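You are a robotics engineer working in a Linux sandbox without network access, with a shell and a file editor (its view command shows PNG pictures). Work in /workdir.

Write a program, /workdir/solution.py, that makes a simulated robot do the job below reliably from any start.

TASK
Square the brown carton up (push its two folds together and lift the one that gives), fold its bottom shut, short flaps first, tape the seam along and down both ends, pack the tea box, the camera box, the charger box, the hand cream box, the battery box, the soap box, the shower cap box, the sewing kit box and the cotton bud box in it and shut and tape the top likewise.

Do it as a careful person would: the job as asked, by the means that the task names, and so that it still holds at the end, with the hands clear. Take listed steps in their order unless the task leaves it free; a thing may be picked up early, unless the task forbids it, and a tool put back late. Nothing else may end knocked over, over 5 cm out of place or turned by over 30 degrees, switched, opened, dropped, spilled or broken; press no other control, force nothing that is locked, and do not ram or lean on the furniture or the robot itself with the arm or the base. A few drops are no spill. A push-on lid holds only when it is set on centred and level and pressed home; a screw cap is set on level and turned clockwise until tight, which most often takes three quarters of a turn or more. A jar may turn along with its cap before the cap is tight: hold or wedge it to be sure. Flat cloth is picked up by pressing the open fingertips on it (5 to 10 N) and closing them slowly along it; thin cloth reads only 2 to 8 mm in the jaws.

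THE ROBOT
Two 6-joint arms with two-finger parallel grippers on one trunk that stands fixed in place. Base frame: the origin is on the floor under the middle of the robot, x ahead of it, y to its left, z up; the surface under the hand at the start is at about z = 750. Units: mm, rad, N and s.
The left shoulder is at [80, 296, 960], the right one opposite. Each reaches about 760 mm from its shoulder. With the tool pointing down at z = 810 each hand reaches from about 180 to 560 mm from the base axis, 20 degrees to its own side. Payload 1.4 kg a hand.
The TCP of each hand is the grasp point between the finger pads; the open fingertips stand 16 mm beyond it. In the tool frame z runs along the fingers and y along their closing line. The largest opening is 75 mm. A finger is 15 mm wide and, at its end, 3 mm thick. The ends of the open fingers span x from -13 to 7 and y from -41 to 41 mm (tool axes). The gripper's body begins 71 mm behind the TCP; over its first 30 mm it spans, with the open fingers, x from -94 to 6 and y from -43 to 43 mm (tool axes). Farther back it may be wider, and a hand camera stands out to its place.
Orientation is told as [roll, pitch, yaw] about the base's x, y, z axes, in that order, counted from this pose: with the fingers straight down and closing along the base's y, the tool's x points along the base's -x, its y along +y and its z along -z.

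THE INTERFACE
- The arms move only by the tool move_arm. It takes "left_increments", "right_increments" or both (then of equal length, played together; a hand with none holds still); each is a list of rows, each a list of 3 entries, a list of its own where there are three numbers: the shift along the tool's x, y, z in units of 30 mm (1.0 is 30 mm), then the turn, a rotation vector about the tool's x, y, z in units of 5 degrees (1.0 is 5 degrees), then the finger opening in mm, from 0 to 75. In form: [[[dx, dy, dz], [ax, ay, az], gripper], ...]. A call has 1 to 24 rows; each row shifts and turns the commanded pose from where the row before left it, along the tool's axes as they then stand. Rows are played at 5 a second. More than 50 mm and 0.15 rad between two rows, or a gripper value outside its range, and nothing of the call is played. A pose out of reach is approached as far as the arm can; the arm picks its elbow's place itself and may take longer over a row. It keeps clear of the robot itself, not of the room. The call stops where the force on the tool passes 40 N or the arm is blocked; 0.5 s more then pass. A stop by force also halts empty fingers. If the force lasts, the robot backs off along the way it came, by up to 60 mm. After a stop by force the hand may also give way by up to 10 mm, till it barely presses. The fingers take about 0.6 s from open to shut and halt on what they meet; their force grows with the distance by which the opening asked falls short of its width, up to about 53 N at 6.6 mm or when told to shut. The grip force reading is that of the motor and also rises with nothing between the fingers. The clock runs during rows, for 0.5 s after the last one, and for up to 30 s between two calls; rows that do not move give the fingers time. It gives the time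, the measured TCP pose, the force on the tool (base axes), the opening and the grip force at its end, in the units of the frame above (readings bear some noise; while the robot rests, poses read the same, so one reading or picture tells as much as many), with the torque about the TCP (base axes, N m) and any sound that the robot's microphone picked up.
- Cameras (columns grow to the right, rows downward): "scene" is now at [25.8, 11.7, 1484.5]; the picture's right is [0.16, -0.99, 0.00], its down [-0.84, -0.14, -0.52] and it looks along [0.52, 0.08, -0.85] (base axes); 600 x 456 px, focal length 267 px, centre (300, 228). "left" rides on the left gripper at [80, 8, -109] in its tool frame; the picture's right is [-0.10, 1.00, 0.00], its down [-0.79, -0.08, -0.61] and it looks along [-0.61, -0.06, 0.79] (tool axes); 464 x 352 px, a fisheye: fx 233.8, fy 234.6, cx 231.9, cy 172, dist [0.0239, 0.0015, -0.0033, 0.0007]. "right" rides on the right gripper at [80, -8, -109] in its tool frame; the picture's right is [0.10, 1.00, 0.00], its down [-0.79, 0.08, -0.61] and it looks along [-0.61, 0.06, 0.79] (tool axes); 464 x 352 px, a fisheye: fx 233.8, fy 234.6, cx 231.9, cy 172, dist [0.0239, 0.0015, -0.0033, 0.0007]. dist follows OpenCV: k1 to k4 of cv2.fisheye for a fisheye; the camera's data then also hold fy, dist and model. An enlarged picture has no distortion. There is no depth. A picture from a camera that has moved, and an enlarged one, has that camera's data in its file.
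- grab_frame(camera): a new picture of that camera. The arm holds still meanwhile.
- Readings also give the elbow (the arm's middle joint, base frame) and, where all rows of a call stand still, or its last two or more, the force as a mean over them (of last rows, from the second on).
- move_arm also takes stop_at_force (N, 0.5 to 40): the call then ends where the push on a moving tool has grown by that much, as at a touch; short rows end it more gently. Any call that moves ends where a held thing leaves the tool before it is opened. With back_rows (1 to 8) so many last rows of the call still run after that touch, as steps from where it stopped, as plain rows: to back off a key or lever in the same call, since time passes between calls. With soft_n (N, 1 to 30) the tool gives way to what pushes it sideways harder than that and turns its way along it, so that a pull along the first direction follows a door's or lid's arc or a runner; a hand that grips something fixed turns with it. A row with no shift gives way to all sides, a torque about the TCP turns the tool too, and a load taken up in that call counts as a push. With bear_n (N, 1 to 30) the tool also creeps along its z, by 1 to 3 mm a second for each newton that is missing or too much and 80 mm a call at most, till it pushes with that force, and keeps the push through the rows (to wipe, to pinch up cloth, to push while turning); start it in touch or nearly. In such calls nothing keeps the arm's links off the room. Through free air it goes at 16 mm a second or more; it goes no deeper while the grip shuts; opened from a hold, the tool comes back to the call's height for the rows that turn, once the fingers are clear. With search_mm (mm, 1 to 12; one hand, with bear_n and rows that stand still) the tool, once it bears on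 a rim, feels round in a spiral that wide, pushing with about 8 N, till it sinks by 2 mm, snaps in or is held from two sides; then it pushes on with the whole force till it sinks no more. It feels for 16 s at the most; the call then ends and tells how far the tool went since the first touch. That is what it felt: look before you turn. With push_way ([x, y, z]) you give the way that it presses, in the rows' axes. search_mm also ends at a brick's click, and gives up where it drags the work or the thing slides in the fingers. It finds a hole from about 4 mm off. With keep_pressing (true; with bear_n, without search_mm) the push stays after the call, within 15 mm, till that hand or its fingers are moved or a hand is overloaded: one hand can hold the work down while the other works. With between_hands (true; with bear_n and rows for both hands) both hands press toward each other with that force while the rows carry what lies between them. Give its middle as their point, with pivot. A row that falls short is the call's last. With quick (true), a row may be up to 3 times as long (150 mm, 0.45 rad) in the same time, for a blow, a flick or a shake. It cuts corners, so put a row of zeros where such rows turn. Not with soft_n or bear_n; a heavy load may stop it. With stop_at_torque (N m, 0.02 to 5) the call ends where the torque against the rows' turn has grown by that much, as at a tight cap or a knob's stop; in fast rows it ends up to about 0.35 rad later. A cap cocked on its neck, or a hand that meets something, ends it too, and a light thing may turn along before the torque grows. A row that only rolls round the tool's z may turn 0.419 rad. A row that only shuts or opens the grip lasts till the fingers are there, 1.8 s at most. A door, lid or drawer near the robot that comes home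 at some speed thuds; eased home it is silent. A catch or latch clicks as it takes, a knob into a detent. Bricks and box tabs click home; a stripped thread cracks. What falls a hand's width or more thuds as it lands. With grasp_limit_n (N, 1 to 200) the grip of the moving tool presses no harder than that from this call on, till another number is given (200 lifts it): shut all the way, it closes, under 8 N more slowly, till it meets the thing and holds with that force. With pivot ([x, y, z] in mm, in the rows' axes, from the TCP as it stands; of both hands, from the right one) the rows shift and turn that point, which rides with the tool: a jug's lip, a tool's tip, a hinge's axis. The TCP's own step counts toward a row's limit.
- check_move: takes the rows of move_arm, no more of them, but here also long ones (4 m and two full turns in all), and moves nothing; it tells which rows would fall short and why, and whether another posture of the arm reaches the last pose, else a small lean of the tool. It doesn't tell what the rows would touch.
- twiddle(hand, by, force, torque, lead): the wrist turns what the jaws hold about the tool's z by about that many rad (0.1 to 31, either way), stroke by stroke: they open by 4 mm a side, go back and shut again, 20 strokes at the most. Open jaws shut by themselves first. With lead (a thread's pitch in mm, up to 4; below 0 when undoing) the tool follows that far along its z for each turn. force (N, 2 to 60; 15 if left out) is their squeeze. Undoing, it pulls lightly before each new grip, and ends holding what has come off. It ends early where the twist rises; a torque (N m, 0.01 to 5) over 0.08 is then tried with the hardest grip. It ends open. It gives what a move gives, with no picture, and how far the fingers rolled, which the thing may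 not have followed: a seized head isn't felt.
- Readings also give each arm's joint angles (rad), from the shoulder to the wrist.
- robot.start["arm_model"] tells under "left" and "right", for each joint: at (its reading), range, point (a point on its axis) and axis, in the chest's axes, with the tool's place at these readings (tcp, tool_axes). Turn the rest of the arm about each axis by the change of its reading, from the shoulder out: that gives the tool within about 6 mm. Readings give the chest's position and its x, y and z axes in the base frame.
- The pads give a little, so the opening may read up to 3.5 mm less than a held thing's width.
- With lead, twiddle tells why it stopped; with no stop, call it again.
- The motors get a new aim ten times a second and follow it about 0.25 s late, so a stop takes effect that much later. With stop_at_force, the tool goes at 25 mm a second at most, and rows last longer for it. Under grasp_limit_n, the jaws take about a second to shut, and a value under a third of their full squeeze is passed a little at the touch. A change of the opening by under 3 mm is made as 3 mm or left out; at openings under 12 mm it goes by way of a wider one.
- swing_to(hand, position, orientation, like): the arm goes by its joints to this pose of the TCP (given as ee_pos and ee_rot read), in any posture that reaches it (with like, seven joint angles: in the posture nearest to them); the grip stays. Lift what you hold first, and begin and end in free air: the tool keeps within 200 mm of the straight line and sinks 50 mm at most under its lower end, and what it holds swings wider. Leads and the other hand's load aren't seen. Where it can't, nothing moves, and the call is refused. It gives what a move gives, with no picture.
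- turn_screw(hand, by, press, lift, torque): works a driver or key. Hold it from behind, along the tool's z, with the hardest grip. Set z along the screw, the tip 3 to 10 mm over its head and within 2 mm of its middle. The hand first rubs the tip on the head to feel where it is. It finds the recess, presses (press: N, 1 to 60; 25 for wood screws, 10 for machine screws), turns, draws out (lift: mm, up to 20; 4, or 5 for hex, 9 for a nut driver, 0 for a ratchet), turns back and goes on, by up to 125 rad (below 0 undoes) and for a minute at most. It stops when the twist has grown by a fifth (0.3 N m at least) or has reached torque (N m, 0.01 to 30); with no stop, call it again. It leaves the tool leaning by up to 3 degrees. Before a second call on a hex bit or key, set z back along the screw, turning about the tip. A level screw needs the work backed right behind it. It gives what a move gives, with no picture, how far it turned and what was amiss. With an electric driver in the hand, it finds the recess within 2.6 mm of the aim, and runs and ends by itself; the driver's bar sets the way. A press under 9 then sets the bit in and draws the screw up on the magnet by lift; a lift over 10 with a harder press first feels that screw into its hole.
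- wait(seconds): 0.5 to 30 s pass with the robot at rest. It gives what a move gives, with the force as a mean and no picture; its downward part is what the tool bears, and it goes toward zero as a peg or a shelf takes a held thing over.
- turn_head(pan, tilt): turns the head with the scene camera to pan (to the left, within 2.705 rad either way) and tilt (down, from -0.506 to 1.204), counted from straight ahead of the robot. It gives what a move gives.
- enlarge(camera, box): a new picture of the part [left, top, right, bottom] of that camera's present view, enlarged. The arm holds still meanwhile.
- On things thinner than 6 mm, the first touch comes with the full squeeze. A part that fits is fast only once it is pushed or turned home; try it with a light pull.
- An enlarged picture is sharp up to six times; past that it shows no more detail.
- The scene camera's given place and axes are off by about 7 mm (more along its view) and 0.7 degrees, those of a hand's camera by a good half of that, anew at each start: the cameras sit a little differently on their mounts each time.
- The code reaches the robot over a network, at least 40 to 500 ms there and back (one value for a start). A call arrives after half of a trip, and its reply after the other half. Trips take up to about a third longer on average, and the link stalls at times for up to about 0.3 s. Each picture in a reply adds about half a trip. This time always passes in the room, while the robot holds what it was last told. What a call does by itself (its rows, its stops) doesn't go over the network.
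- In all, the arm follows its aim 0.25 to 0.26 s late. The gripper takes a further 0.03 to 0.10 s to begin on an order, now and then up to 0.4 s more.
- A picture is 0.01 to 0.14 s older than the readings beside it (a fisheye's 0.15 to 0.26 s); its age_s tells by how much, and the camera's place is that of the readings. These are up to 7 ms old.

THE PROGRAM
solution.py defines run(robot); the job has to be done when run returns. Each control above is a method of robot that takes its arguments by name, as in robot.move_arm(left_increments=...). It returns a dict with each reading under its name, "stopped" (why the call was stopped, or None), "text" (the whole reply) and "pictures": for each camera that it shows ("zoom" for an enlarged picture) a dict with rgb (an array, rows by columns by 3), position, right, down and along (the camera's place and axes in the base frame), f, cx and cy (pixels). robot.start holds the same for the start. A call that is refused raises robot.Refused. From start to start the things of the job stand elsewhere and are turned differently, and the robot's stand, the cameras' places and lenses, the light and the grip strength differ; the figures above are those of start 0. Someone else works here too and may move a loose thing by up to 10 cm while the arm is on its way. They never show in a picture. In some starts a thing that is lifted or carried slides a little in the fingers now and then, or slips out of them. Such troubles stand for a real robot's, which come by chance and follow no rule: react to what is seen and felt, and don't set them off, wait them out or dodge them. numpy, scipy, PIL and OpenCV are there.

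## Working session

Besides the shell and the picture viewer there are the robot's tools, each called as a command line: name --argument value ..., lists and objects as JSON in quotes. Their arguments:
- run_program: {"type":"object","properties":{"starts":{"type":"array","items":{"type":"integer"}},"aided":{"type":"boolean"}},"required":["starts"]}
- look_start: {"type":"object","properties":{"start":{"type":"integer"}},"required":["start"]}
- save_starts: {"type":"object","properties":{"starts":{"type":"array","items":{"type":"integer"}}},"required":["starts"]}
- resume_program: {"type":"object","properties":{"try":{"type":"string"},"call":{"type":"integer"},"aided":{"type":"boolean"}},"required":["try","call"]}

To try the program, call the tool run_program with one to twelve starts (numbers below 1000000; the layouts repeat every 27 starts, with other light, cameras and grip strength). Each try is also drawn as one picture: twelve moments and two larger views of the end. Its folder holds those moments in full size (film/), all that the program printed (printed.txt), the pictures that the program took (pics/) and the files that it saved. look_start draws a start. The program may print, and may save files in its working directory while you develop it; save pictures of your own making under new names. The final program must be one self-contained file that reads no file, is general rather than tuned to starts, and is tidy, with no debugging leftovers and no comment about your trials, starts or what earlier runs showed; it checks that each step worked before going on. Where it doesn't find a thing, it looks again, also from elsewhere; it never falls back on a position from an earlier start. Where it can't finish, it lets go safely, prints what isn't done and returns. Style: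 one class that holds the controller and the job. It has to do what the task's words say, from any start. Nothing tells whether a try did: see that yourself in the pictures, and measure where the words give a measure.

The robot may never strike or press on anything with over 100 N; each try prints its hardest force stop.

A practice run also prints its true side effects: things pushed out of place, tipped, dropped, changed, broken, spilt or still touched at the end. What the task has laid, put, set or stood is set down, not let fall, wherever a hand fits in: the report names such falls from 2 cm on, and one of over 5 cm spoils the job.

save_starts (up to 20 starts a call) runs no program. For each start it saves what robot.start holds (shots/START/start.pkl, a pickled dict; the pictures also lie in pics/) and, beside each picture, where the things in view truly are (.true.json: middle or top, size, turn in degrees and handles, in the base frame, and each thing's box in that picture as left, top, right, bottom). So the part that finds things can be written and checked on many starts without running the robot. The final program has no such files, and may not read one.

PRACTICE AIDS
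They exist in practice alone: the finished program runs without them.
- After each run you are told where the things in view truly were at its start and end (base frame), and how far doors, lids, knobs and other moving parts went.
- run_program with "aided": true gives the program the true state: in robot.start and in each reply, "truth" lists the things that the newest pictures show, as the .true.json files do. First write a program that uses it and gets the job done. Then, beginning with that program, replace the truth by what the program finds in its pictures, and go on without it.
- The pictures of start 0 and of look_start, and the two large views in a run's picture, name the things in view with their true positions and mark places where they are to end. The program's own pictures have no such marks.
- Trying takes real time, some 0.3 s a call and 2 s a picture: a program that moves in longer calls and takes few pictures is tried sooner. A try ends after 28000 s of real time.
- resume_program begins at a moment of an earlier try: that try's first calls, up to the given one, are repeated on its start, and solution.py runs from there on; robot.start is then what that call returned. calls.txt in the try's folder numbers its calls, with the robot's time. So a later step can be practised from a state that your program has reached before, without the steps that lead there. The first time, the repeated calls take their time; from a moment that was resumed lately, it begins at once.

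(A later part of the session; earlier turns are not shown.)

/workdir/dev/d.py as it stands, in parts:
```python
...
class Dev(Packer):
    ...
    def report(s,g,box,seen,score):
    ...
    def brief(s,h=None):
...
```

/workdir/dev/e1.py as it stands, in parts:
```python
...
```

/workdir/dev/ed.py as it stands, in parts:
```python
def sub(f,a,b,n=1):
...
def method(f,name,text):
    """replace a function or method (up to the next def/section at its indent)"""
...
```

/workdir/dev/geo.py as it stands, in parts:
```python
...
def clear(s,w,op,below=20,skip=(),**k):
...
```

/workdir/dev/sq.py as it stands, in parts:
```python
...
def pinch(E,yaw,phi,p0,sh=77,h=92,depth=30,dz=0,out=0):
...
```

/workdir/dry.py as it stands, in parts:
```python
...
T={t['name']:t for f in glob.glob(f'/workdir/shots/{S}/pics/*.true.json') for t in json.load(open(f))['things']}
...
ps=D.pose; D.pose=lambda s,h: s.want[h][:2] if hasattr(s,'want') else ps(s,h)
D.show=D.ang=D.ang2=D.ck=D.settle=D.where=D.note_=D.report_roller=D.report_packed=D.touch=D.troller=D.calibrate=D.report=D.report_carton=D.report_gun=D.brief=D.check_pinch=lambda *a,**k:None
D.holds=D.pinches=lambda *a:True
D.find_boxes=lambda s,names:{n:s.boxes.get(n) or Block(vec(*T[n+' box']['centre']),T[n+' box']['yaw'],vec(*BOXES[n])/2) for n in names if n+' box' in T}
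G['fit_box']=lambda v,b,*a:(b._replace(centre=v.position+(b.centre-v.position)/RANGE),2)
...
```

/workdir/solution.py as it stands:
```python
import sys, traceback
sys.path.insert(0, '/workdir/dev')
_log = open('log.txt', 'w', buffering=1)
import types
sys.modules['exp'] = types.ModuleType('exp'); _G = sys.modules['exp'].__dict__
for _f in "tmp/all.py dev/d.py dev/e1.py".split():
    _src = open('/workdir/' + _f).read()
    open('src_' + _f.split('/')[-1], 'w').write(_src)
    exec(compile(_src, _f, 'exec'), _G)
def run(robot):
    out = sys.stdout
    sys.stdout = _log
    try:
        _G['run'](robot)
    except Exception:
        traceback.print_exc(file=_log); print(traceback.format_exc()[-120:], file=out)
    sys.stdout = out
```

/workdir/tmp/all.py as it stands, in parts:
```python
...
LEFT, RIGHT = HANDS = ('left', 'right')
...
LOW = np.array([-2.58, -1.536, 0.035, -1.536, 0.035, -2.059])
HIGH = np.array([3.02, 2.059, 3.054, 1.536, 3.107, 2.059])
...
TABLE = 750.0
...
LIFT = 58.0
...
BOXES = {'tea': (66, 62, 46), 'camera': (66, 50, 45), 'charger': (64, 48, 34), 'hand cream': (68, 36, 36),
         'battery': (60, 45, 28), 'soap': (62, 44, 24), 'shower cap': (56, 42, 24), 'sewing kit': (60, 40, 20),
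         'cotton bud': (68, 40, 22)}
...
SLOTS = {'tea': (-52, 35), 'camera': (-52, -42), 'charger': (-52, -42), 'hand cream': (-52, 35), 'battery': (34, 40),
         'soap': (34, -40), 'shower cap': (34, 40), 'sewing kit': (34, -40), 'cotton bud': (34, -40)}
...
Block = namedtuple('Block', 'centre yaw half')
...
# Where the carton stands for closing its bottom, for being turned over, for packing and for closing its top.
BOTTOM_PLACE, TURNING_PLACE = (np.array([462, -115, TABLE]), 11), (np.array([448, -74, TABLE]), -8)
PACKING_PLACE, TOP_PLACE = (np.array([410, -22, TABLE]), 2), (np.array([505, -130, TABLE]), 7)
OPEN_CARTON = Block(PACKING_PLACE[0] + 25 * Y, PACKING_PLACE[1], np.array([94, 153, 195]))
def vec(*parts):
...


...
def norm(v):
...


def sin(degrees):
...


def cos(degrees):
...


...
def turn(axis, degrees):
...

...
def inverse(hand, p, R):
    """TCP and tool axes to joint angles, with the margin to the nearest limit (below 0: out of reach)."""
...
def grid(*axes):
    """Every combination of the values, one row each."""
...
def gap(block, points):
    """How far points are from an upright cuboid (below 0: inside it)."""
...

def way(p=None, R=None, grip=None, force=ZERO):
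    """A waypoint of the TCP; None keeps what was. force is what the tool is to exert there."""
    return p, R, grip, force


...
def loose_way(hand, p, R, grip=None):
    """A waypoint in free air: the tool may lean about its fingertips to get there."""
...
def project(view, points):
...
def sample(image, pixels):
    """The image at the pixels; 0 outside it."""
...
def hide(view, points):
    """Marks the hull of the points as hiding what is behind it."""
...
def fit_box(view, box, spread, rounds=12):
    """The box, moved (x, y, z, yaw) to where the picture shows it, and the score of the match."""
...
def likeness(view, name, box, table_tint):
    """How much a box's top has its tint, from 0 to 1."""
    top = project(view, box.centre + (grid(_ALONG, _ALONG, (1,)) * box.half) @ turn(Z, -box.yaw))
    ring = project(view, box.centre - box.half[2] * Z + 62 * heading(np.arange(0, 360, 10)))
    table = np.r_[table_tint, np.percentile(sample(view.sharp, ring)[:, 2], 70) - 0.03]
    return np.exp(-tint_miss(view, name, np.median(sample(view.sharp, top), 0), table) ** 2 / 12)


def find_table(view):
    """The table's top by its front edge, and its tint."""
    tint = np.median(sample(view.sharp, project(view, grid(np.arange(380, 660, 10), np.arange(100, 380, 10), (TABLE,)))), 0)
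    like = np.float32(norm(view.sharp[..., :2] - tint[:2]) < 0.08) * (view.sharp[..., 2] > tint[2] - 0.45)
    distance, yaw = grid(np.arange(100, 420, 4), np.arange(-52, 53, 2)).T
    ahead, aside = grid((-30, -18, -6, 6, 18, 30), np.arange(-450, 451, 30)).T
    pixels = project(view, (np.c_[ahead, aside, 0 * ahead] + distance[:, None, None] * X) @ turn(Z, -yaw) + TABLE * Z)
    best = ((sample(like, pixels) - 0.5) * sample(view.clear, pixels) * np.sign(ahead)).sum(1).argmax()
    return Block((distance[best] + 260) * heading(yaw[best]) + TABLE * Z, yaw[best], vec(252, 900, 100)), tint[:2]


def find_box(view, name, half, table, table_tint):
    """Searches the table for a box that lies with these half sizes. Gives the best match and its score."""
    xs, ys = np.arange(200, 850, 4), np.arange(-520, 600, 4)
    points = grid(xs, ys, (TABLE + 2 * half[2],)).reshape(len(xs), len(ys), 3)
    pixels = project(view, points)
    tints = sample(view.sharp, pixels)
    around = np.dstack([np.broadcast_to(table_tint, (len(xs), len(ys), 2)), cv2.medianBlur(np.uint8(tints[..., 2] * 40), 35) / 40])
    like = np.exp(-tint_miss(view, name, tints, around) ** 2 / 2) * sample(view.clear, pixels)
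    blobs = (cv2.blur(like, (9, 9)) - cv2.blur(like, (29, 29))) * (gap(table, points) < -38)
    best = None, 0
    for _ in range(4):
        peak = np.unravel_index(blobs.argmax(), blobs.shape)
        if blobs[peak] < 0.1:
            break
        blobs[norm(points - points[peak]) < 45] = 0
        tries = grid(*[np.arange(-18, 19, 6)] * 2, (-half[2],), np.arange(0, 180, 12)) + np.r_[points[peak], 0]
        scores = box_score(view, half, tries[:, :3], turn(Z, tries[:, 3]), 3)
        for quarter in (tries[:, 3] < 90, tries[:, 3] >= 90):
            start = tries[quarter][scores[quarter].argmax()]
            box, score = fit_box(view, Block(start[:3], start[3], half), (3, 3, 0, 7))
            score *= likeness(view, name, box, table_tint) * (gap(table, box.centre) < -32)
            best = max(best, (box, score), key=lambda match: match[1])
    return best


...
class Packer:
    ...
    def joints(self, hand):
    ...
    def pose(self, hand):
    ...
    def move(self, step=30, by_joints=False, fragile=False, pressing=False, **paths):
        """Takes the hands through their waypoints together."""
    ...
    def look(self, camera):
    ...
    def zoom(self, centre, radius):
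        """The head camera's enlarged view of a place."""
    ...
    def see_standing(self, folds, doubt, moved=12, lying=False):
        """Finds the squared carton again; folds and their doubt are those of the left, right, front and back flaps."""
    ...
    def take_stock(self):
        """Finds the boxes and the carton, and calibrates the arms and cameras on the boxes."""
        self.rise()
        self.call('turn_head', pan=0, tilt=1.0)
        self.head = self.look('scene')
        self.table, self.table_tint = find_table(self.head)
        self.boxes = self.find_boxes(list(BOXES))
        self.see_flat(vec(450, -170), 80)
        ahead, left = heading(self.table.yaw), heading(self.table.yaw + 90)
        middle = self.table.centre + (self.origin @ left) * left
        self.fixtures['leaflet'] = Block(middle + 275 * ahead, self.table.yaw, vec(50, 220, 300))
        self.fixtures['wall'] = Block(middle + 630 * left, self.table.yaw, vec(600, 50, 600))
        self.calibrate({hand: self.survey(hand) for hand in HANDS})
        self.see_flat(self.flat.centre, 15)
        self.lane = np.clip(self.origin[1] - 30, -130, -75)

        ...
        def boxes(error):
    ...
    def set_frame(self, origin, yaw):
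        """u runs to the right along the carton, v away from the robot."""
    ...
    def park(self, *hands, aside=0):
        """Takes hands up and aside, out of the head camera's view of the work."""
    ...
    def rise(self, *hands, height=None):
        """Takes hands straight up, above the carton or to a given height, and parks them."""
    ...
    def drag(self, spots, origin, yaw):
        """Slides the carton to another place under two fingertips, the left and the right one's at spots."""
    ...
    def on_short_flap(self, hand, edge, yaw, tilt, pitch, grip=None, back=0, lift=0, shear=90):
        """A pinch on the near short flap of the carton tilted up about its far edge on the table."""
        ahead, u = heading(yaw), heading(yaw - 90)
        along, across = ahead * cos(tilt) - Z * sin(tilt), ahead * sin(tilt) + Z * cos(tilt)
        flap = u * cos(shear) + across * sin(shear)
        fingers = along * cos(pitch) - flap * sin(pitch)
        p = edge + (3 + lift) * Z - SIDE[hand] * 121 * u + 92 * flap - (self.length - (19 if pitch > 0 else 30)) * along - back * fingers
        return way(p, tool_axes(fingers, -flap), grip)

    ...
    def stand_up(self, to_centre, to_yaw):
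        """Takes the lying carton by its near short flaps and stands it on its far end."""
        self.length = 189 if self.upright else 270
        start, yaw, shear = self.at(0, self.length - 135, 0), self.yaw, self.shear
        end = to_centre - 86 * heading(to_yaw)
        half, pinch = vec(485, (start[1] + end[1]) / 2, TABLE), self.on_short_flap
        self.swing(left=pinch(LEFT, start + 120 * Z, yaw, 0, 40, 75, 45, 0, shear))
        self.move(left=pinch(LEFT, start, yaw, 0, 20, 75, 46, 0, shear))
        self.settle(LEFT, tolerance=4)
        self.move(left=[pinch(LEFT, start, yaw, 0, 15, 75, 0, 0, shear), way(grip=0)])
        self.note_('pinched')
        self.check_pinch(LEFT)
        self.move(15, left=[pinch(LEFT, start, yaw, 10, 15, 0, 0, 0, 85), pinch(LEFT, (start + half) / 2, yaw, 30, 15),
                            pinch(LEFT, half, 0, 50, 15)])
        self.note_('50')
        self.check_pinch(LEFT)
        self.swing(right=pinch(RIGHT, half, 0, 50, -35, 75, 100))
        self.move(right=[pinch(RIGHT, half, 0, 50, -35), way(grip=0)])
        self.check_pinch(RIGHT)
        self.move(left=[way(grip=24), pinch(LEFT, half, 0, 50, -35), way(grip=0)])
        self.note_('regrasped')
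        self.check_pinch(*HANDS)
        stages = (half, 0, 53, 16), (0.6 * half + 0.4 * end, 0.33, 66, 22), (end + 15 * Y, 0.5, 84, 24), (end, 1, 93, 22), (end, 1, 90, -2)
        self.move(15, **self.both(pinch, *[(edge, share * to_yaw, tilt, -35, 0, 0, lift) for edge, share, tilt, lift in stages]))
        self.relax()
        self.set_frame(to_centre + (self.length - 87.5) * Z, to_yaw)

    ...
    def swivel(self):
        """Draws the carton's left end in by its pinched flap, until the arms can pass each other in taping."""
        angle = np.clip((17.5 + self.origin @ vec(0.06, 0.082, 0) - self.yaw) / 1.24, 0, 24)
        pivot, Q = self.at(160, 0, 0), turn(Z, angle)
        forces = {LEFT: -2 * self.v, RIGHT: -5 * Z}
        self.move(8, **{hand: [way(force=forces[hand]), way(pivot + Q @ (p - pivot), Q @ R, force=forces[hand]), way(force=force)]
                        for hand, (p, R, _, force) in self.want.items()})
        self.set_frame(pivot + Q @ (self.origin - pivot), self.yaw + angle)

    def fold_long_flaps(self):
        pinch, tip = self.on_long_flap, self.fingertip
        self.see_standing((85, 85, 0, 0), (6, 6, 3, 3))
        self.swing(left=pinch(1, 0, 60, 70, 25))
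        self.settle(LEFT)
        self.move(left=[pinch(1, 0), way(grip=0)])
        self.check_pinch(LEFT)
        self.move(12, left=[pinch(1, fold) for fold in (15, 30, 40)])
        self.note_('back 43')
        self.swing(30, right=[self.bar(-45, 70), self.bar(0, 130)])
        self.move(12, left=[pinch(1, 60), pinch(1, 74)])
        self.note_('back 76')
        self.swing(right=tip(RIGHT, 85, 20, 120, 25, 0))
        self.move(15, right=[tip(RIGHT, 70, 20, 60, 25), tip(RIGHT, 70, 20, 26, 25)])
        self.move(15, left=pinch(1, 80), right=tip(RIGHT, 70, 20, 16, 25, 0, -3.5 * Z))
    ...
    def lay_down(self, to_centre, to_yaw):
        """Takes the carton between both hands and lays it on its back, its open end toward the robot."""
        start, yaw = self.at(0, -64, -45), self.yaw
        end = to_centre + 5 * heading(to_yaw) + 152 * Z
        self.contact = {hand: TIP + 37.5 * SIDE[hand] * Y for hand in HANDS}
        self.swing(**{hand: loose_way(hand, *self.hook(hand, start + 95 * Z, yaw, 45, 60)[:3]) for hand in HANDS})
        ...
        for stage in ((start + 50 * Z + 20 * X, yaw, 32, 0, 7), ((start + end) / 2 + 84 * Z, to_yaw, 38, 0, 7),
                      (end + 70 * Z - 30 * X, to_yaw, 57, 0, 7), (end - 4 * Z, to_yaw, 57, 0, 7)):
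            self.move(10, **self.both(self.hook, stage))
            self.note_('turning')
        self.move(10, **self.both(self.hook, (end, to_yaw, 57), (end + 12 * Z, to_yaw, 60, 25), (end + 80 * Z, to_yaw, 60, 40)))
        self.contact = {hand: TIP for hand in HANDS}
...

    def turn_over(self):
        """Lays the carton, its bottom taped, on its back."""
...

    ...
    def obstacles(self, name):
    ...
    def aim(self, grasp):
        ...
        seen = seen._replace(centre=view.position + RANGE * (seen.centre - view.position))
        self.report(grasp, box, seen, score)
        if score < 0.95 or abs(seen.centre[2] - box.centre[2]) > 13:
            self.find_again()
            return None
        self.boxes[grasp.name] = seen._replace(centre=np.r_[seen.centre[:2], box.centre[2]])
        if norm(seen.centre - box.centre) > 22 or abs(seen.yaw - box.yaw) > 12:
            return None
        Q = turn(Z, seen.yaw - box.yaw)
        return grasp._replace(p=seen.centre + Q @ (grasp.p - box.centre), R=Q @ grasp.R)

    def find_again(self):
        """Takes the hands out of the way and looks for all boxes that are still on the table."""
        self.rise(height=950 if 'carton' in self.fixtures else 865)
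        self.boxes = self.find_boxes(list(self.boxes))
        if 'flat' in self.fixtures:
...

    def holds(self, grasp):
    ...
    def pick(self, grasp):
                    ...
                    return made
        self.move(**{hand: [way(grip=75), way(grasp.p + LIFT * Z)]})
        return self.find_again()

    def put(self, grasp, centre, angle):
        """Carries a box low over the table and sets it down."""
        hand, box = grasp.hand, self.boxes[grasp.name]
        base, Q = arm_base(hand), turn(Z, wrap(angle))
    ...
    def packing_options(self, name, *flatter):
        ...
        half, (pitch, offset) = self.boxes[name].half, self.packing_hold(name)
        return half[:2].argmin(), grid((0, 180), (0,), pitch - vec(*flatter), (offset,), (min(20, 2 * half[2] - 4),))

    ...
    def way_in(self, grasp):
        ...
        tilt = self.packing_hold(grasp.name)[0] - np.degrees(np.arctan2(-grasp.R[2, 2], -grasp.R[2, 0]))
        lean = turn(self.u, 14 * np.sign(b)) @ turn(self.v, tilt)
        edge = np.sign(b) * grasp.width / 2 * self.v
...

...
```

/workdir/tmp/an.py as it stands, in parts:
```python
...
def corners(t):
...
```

```bash
cd /workdir; cat > tmp/ed1.py <<'E'
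import sys; sys.path.insert(0,'dev')
from ed import *
A,V,B,C,D,E,F=['src/'+n+'.py' for n in('a_head','a_vision','b_motion','c_look','d_job','e_boxes','f_pack')]
sub(A,"(np.array([505, -130, TABLE]), 7)","(np.array([515, -142, TABLE]), 7)")
sub(A,"(np.array([448, -74, TABLE]), -8)","(np.array([448, -74, TABLE]), -4)")
method(B,'settle','''
    def retrim(self, hand):
        """Trims the commands of a hand in free air by what its joints miss, and gives that."""
        miss = inverse(hand, *self.want[hand][:2])[0] - self.joints(hand)
        sent = inverse(hand, *self.sent[hand])[0]
        self.trim[hand] = np.clip(self.trim[hand] + np.clip(0.9 * miss, LOW - sent, HIGH - sent), -0.1, 0.1)
        return miss

    def settle(self, *hands, tolerance=2.5):
        """Brings hands in free air to read where they are wanted."""
        for _ in range(3):
            off = [hand for hand in hands if norm(self.miss(hand)) > tolerance]
            if not off:
                return
            for hand in off:
                self.drift[hand] = np.clip(self.drift[hand] + self.retrim(hand) / 0.008, -1, 1)
            self.move(**dict.fromkeys(off, way()))
''')
method(C,'find_boxes','''
    def spot_box(self, view, name, sides=1):
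        """The best match for a box in a view, and its score: where it was, lying anywhere free, or tipped over."""
        was, tint = self.boxes.get(name), self.table_tint if view.dist is None else ground_tint(view)
        best = None, 0
        if was:
            box, score = fit_box(view, was, (5, 5, 0, 5))
            best = box, 1.25 * score * likeness(view, name, box, tint)
        taken = [block for other, block in self.obstacles(name).items() if other != 'flat']
        for side in range(sides * (best[1] < 1.2)):
            box, score = find_box(view, name, np.roll(BOXES[name], side) / 2, self.table, tint, taken)
            if box and was:
                score *= 0.8 if norm(box.centre - was.centre) < 130 else 0.7
            best = max(best, (box, score * (0.85 if side else 1)), key=lambda match: match[1])
        return best

    def find_boxes(self, *needed):
        """Looks for the boxes on the table. Those that are not needed keep their places if they are hidden."""
        best = dict.fromkeys((*self.boxes, *needed), (None, 0))
        for attempt in range(4):
            views = [self.zoom(vec(*place, TABLE), 270 + 40 * attempt) for place in ((480, 270), (560, -110))]
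            views += [self.look(hand) for hand in HANDS if attempt and self.boxes]
            for view, name in product(views, best):
                if 'carton' in self.fixtures:
                    hide(view, corners(self.fixtures['carton'], (-0.9, 0.9), (-0.9, 0.7), (0, 0.95)))
                if best[name][1] < 1.4 and (name in needed or not attempt):
                    best[name] = max(best[name], self.spot_box(view, name, 3 if attempt else 1), key=lambda match: match[1])
            found = {name: box for name, (box, score) in best.items() if score > 0.9 - 0.07 * attempt * (name in needed)}
            if set(needed) <= set(found):
                return self.boxes.update(found)
            self.park(aside=(60, -60, -120, 0)[attempt])
        raise RuntimeError('cannot find the ' + ', '.join(set(needed) - set(found)) + ' box')
''')
sub(C,"self.boxes = self.find_boxes(list(BOXES))","self.find_boxes(*BOXES)")
sub(A,'''def way(p=None''','''def corners(block, *shares):
    """Points of an upright cuboid, given as shares of its half sizes."""
    return block.centre + (grid(*shares) * block.half) @ turn(Z, -block.yaw)


def way(p=None''')
sub(V,"box.centre + (grid(_ALONG, _ALONG, (1,)) * box.half) @ turn(Z, -box.yaw)","corners(box, _ALONG, _ALONG, (1,))")
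sub(V,'''def find_table(view):
    """The table's top by its front edge, and its tint."""
    tint = np.median(sample(view.sharp, project(view, grid(np.arange(380, 660, 10), np.arange(100, 380, 10), (TABLE,)))), 0)
''','''def ground_tint(view):
    """The commonest hue of a hand camera's view, which is the table's."""
    return np.median(view.sharp[len(view.clear) // 3:, :, :2][view.clear[len(view.clear) // 3:] > 0], 0)


def find_table(view):
    """The table's top by its front edge, and its tint."""
    tint = np.median(sample(view.sharp, project(view, grid(np.arange(380, 660, 10), np.arange(100, 380, 10), (TABLE,)))), 0)
''')
sub(V,'''def find_box(view, name, half, table, table_tint):
    """Searches the table for a box that lies with these half sizes. Gives the best match and its score."""''','''def find_box(view, name, half, table, table_tint, taken):
    """Searches the table, but for the blocks taken, for a box with these half sizes. Gives the best match and its score."""''')
sub(V,'''(gap(table, points) < -38)
''','''(gap(table, points) < -38)
    for block in taken:
        blobs *= gap(block, points * (1, 1, 0) + (TABLE + 9) * Z) > 0
''')
sub(E,'''        self.report(grasp, box, seen, score)
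        if score < 0.95 or abs(seen.centre[2] - box.centre[2]) > 13:
            self.find_again()
            return None
''','''        self.report(grasp, box, seen, score)
        if score < 0.95 or abs(seen.centre[2] - box.centre[2]) > 13:
            self.boxes[grasp.name], score = self.spot_box(view, grasp.name)
            if score < 0.9 or norm(self.boxes[grasp.name].centre - box.centre) < 10:
                self.boxes[grasp.name] = box
                self.find_again(grasp.name)
            return None
''')
sub(E,"def find_again(self):","def find_again(self, *needed):")
sub(E,"self.boxes = self.find_boxes(list(self.boxes))","self.find_boxes(*needed)")
method(E,'pick','''
    def lower(self, hand, p, *heights):
        """Takes a hand straight down to a place, by way of heights above it where it is trimmed."""
        for height in heights:
            self.move(15, **{hand: way(p + height * Z)})
            self.retrim(hand)
        self.move(10, **{hand: way(p)})

    def pick(self, grasp):
        """Grasps a box and lifts it. Gives the grasp as it was made, or None."""
        hand = grasp.hand
        self.move(**{hand: way(grasp.p + 52 * Z, grasp.R)})
        self.settle(hand, tolerance=4)
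        self.lower(hand, grasp.p, 40, 30)
        self.brief(hand)
        if 4 < -self.miss(hand)[2] < 12:
            self.retrim(hand)
            self.move(**{hand: way()})
        if -self.miss(hand)[2] < 7:
            self.move(**{hand: way(grip=0)})
            self.brief(hand)
            made = grasp._replace(p=self.pose(hand)[0])
            if self.holds(grasp):
                self.move(15, **{hand: way(grasp.p + LIFT * Z)})
                if self.holds(grasp):
                    return made
        return self.move(**{hand: [way(grip=75), way(grasp.p + LIFT * Z)]})
''')
sub(E,'''            return self.find_again()
        self.move(15, **{hand: way(base + b + 15 * Z)})
        self.settle(hand)
        self.move(8, **{hand: way(base + b - 2 * Z)})
''','''            return self.find_again(grasp.name)
        self.lower(hand, base + b - 3 * Z, 30, 15)
''')
sub(E,'''LIFT * Z)]})
        self.find_again()''','''LIFT * Z)]})
        self.find_again(grasp.name)''')
sub(F,"            return self.find_again()","            return self.find_again(grasp.name)")
sub(F,"(min(20, 2 * half[2] - 4),))","(min(20 if SLOTS[name][1] > 0 else 17, 2 * half[2] - 4),))")
sub(F,"turn(self.u, 14 * np.sign(b))","turn(self.u, 14 if b > 0 else -11)")
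sub(F,'''        self.settle(LEFT)
        self.move(10, left=path[3:])
''','''        self.settle(LEFT, tolerance=4)
        self.move(12, left=path[3])
        self.retrim(LEFT)
        self.move(8, left=path[4])
''')
sub(D,"way(pivot + Q @ (p - pivot), Q @ R, force=forces[hand]), way(force=force)]","(*loose_way(hand, pivot + Q @ (p - pivot), Q @ R)[:3], forces[hand]),\n                               way(force=force)]")
sub(D,"(end + 70 * Z - 30 * X, to_yaw, 57, 0, 7), (end - 4 * Z, to_yaw, 57, 0, 7))","(end + 70 * Z - 30 * X, to_yaw, 47, 0, 7), (end - 10 * Z, to_yaw, 47, 0, 7))")
sub(D,"(end, to_yaw, 57), (end + 12 * Z, to_yaw, 60, 25), (end + 80 * Z, to_yaw, 60, 40)","(end, to_yaw, 47), (end + 12 * Z, to_yaw, 50, 25), (end + 80 * Z, to_yaw, 50, 40)")
method(D,'turn_over','''
    def slide(self, centre, yaw):
        """Slides the carton, lying or standing with its taped end up, to a place."""
        for attempt in range(4):
            place, top = np.r_[centre[:2], self.origin[2]], 176 if self.lying else 7
            if norm(self.origin - place) < (30 if self.lying else 20) + 4 * attempt and abs(self.yaw - yaw) < 6 + 4 * self.lying:
                return
            self.drag([(-80, 0, top), (80, 0, top)], place, yaw + 0.12 * (yaw - self.yaw))
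            self.set_frame(place, yaw)
            self.park()
            self.see_standing(self.folds, 1, 25, self.lying)

    def turn_over(self):
        """Lays the carton, its bottom taped, on its back."""
        centre, yaw = TURNING_PLACE
        self.park()
        self.see_standing((90, 90, 90, 90), 1, 25)
        self.slide(centre, yaw)
        self.lay_down(centre + 57 * X, yaw)
        self.upright = True
        self.rise()
        self.see_standing((0, 0, 0, 0), 3, 20, None)
        if self.lying:
            self.slide(centre + 57 * X, yaw)
''')
sub(D,"+ 92 * flap - (self.length - (19 if pitch > 0 else 30)) * along - back * fingers","+ height * flap - (self.length - depth) * along - back * fingers")
sub(D,"        fingers = along * cos(pitch) - flap * sin(pitch)\n","        fingers, (height, depth) = along * cos(pitch) - flap * sin(pitch), (110, 14) if pitch > 0 else (92, 30)\n")
sub(D,"pinch(LEFT, start, yaw, 0, 20, 75, 46, 0, shear))","pinch(LEFT, start, yaw, 0, 18, 75, 46, 22, shear))")
sub(D,"pinch(LEFT, start, yaw, 0, 15, 75, 0, 0, shear)","pinch(LEFT, start, yaw, 0, 10, 75, 0, 0, shear)")
sub(D,"pinch(LEFT, start, yaw, 10, 15, 0, 0, 0, 85), pinch(LEFT, (start + half) / 2, yaw, 30, 15),\n                            pinch(LEFT, half, 0, 50, 15)","pinch(LEFT, start, yaw, 10, 10, 0, 0, 0, 85), pinch(LEFT, (start + half) / 2, yaw, 30, 10),\n                            pinch(LEFT, half, 0, 50, 10)")
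sub('dry.py',"D.find_boxes=lambda s,names:{n:s.boxes.get(n) or Block(vec(*T[n+' box']['centre']),T[n+' box']['yaw'],vec(*BOXES[n])/2) for n in names if n+' box' in T}","D.find_boxes=lambda s,*names:s.boxes.update({n:s.boxes.get(n) or Block(vec(*T[n+' box']['centre']),T[n+' box']['yaw'],vec(*BOXES[n])/2) for n in names if n+' box' in T})")
sub('dry.py',"D.settle=","D.settle=D.retrim=")
E
python3 tmp/ed1.py; python3 dry.py 3; grep -n "pinched\| 50 \|regrasped\|ck.*lying" -B0 runs/113_start{3,8,11}/log.txt | cut -c1-140; grep -B1 "ck.*lying" runs/113_start*/log.txt | grep carton | cut -c1-120
```

```text
cam:l0 sew:l0 soa:l0 han:l5 sho:l10 cot:r12 bat:rP12 cot:l14 bat:r20 bat:l12   lean drag 1044 left [ -0. -24.   0.]
  near crease 1218 right 0 cam fflap
  near fold_short_flaps 1255 right -2 body rflap
  near fold_short_flaps 1257 right -2 body rflap
  near fold_short_flaps 1258 right 4 body rflap
  near fold_long_flaps 1289 right 5 body bflap
  near swivel 1275 right -1 body fflap
  near fold_long_flaps 1312 left 0 body fflap
  near fold_long_flaps 1314 right -2 body fflap
finish True
tea:l1 cam:l0   lean way_in 1753 left [ -6. -18.  -0.]
cha:l0 han:l1 han:l0 bat:l16 soa:l0 sho:l0 sew:l6 cot:l3 cot:l6 finish True
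dry ok
runs/113_start3/log.txt:42:--ck 228 lying t 383.9
runs/113_start3/log.txt:43:  231 pinched mid=489,-160,832 y-2 phi0 r-0 sh68
runs/113_start3/log.txt:44:  233 50 mid=477,-136,908 y5 phi49 r-0 sh86
runs/113_start3/log.txt:45:  237 regrasped mid=477,-132,908 y5 phi50 r-0 sh86 rb3
--
runs/113_start3/log.txt:77:  371 pinched mid=491,-63,842 y-4 phi179 r-1 sh88 Bb90 fb90 lb90
runs/113_start3/log.txt:78:  373 50 mid=511,-48,846 y-2 phi230 r-0 sh88 lb90
runs/113_start3/log.txt:79:  377 regrasped mid=512,-41,847 y-2 phi230 r-0 sh88
--
runs/113_start8/log.txt:40:--ck 217 lying t 362.0
runs/113_start8/log.txt:41:  222 pinched mid=514,-156,831 y-3 phi0 r-0 sh67
runs/113_start8/log.txt:42:  224 50 mid=471,-129,910 y4 phi51 r-1 sh86
runs/113_start8/log.txt:43:  228 regrasped mid=470,-131,909 y4 phi51 r-0 sh86 rb3
--
runs/113_start8/log.txt:73:  355 pinched mid=487,-74,842 y-7 phi179 r-1 sh88 lb90
runs/113_start8/log.txt:74:  357 50 mid=515,-48,848 y-2 phi231 r-1 sh88 lb90
runs/113_start8/log.txt:75:  361 regrasped mid=517,-50,846 y-3 phi231 r-0 sh88
--
runs/113_start11/log.txt:37:--ck 186 lying t 313.9
runs/113_start11/log.txt:38:  189 pinched mid=518,-141,803 y-19 phi0 r-0 sh37
runs/113_start0/log.txt-153 carton 487 -114 -1 68 L q=0.85 err=[-3. -0.] -0.6 sh-1
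runs/113_start11/log.txt-186 carton 490 -140 -2 71 L q=0.87 err=[-1.  7.] 0.7 sh-1
runs/113_start3/log.txt-228 carton 491 -164 -2 70 L q=0.82 err=[ 2. -2.] -0.4 sh-0
runs/113_start5/log.txt-287 carton 490 -176 0 69 L q=0.88 err=[ 7. -2.] 0.1 sh-1
runs/113_start7/log.txt-157 carton 507 -126 -1 70 L q=0.86 err=[ 5. -1.] -0.4 sh-1
runs/113_start8/log.txt-217 carton 508 -156 -3 68 L q=0.90 err=[-4. -2.] -0.4 sh-1
runs/113_start9/log.txt-164 carton 485 -111 0 70 L q=0.87 err=[-4. -2.] -0.3 sh-1
```

```bash
cd /workdir; sed -i "s/^def run(robot).*/def run(robot): stages(robot,STEPS,None,quiet=('short','long','taped','short2'))/" dev/e1.py; cat src/*.py > tmp/all.py
```

```text
(no output)
```

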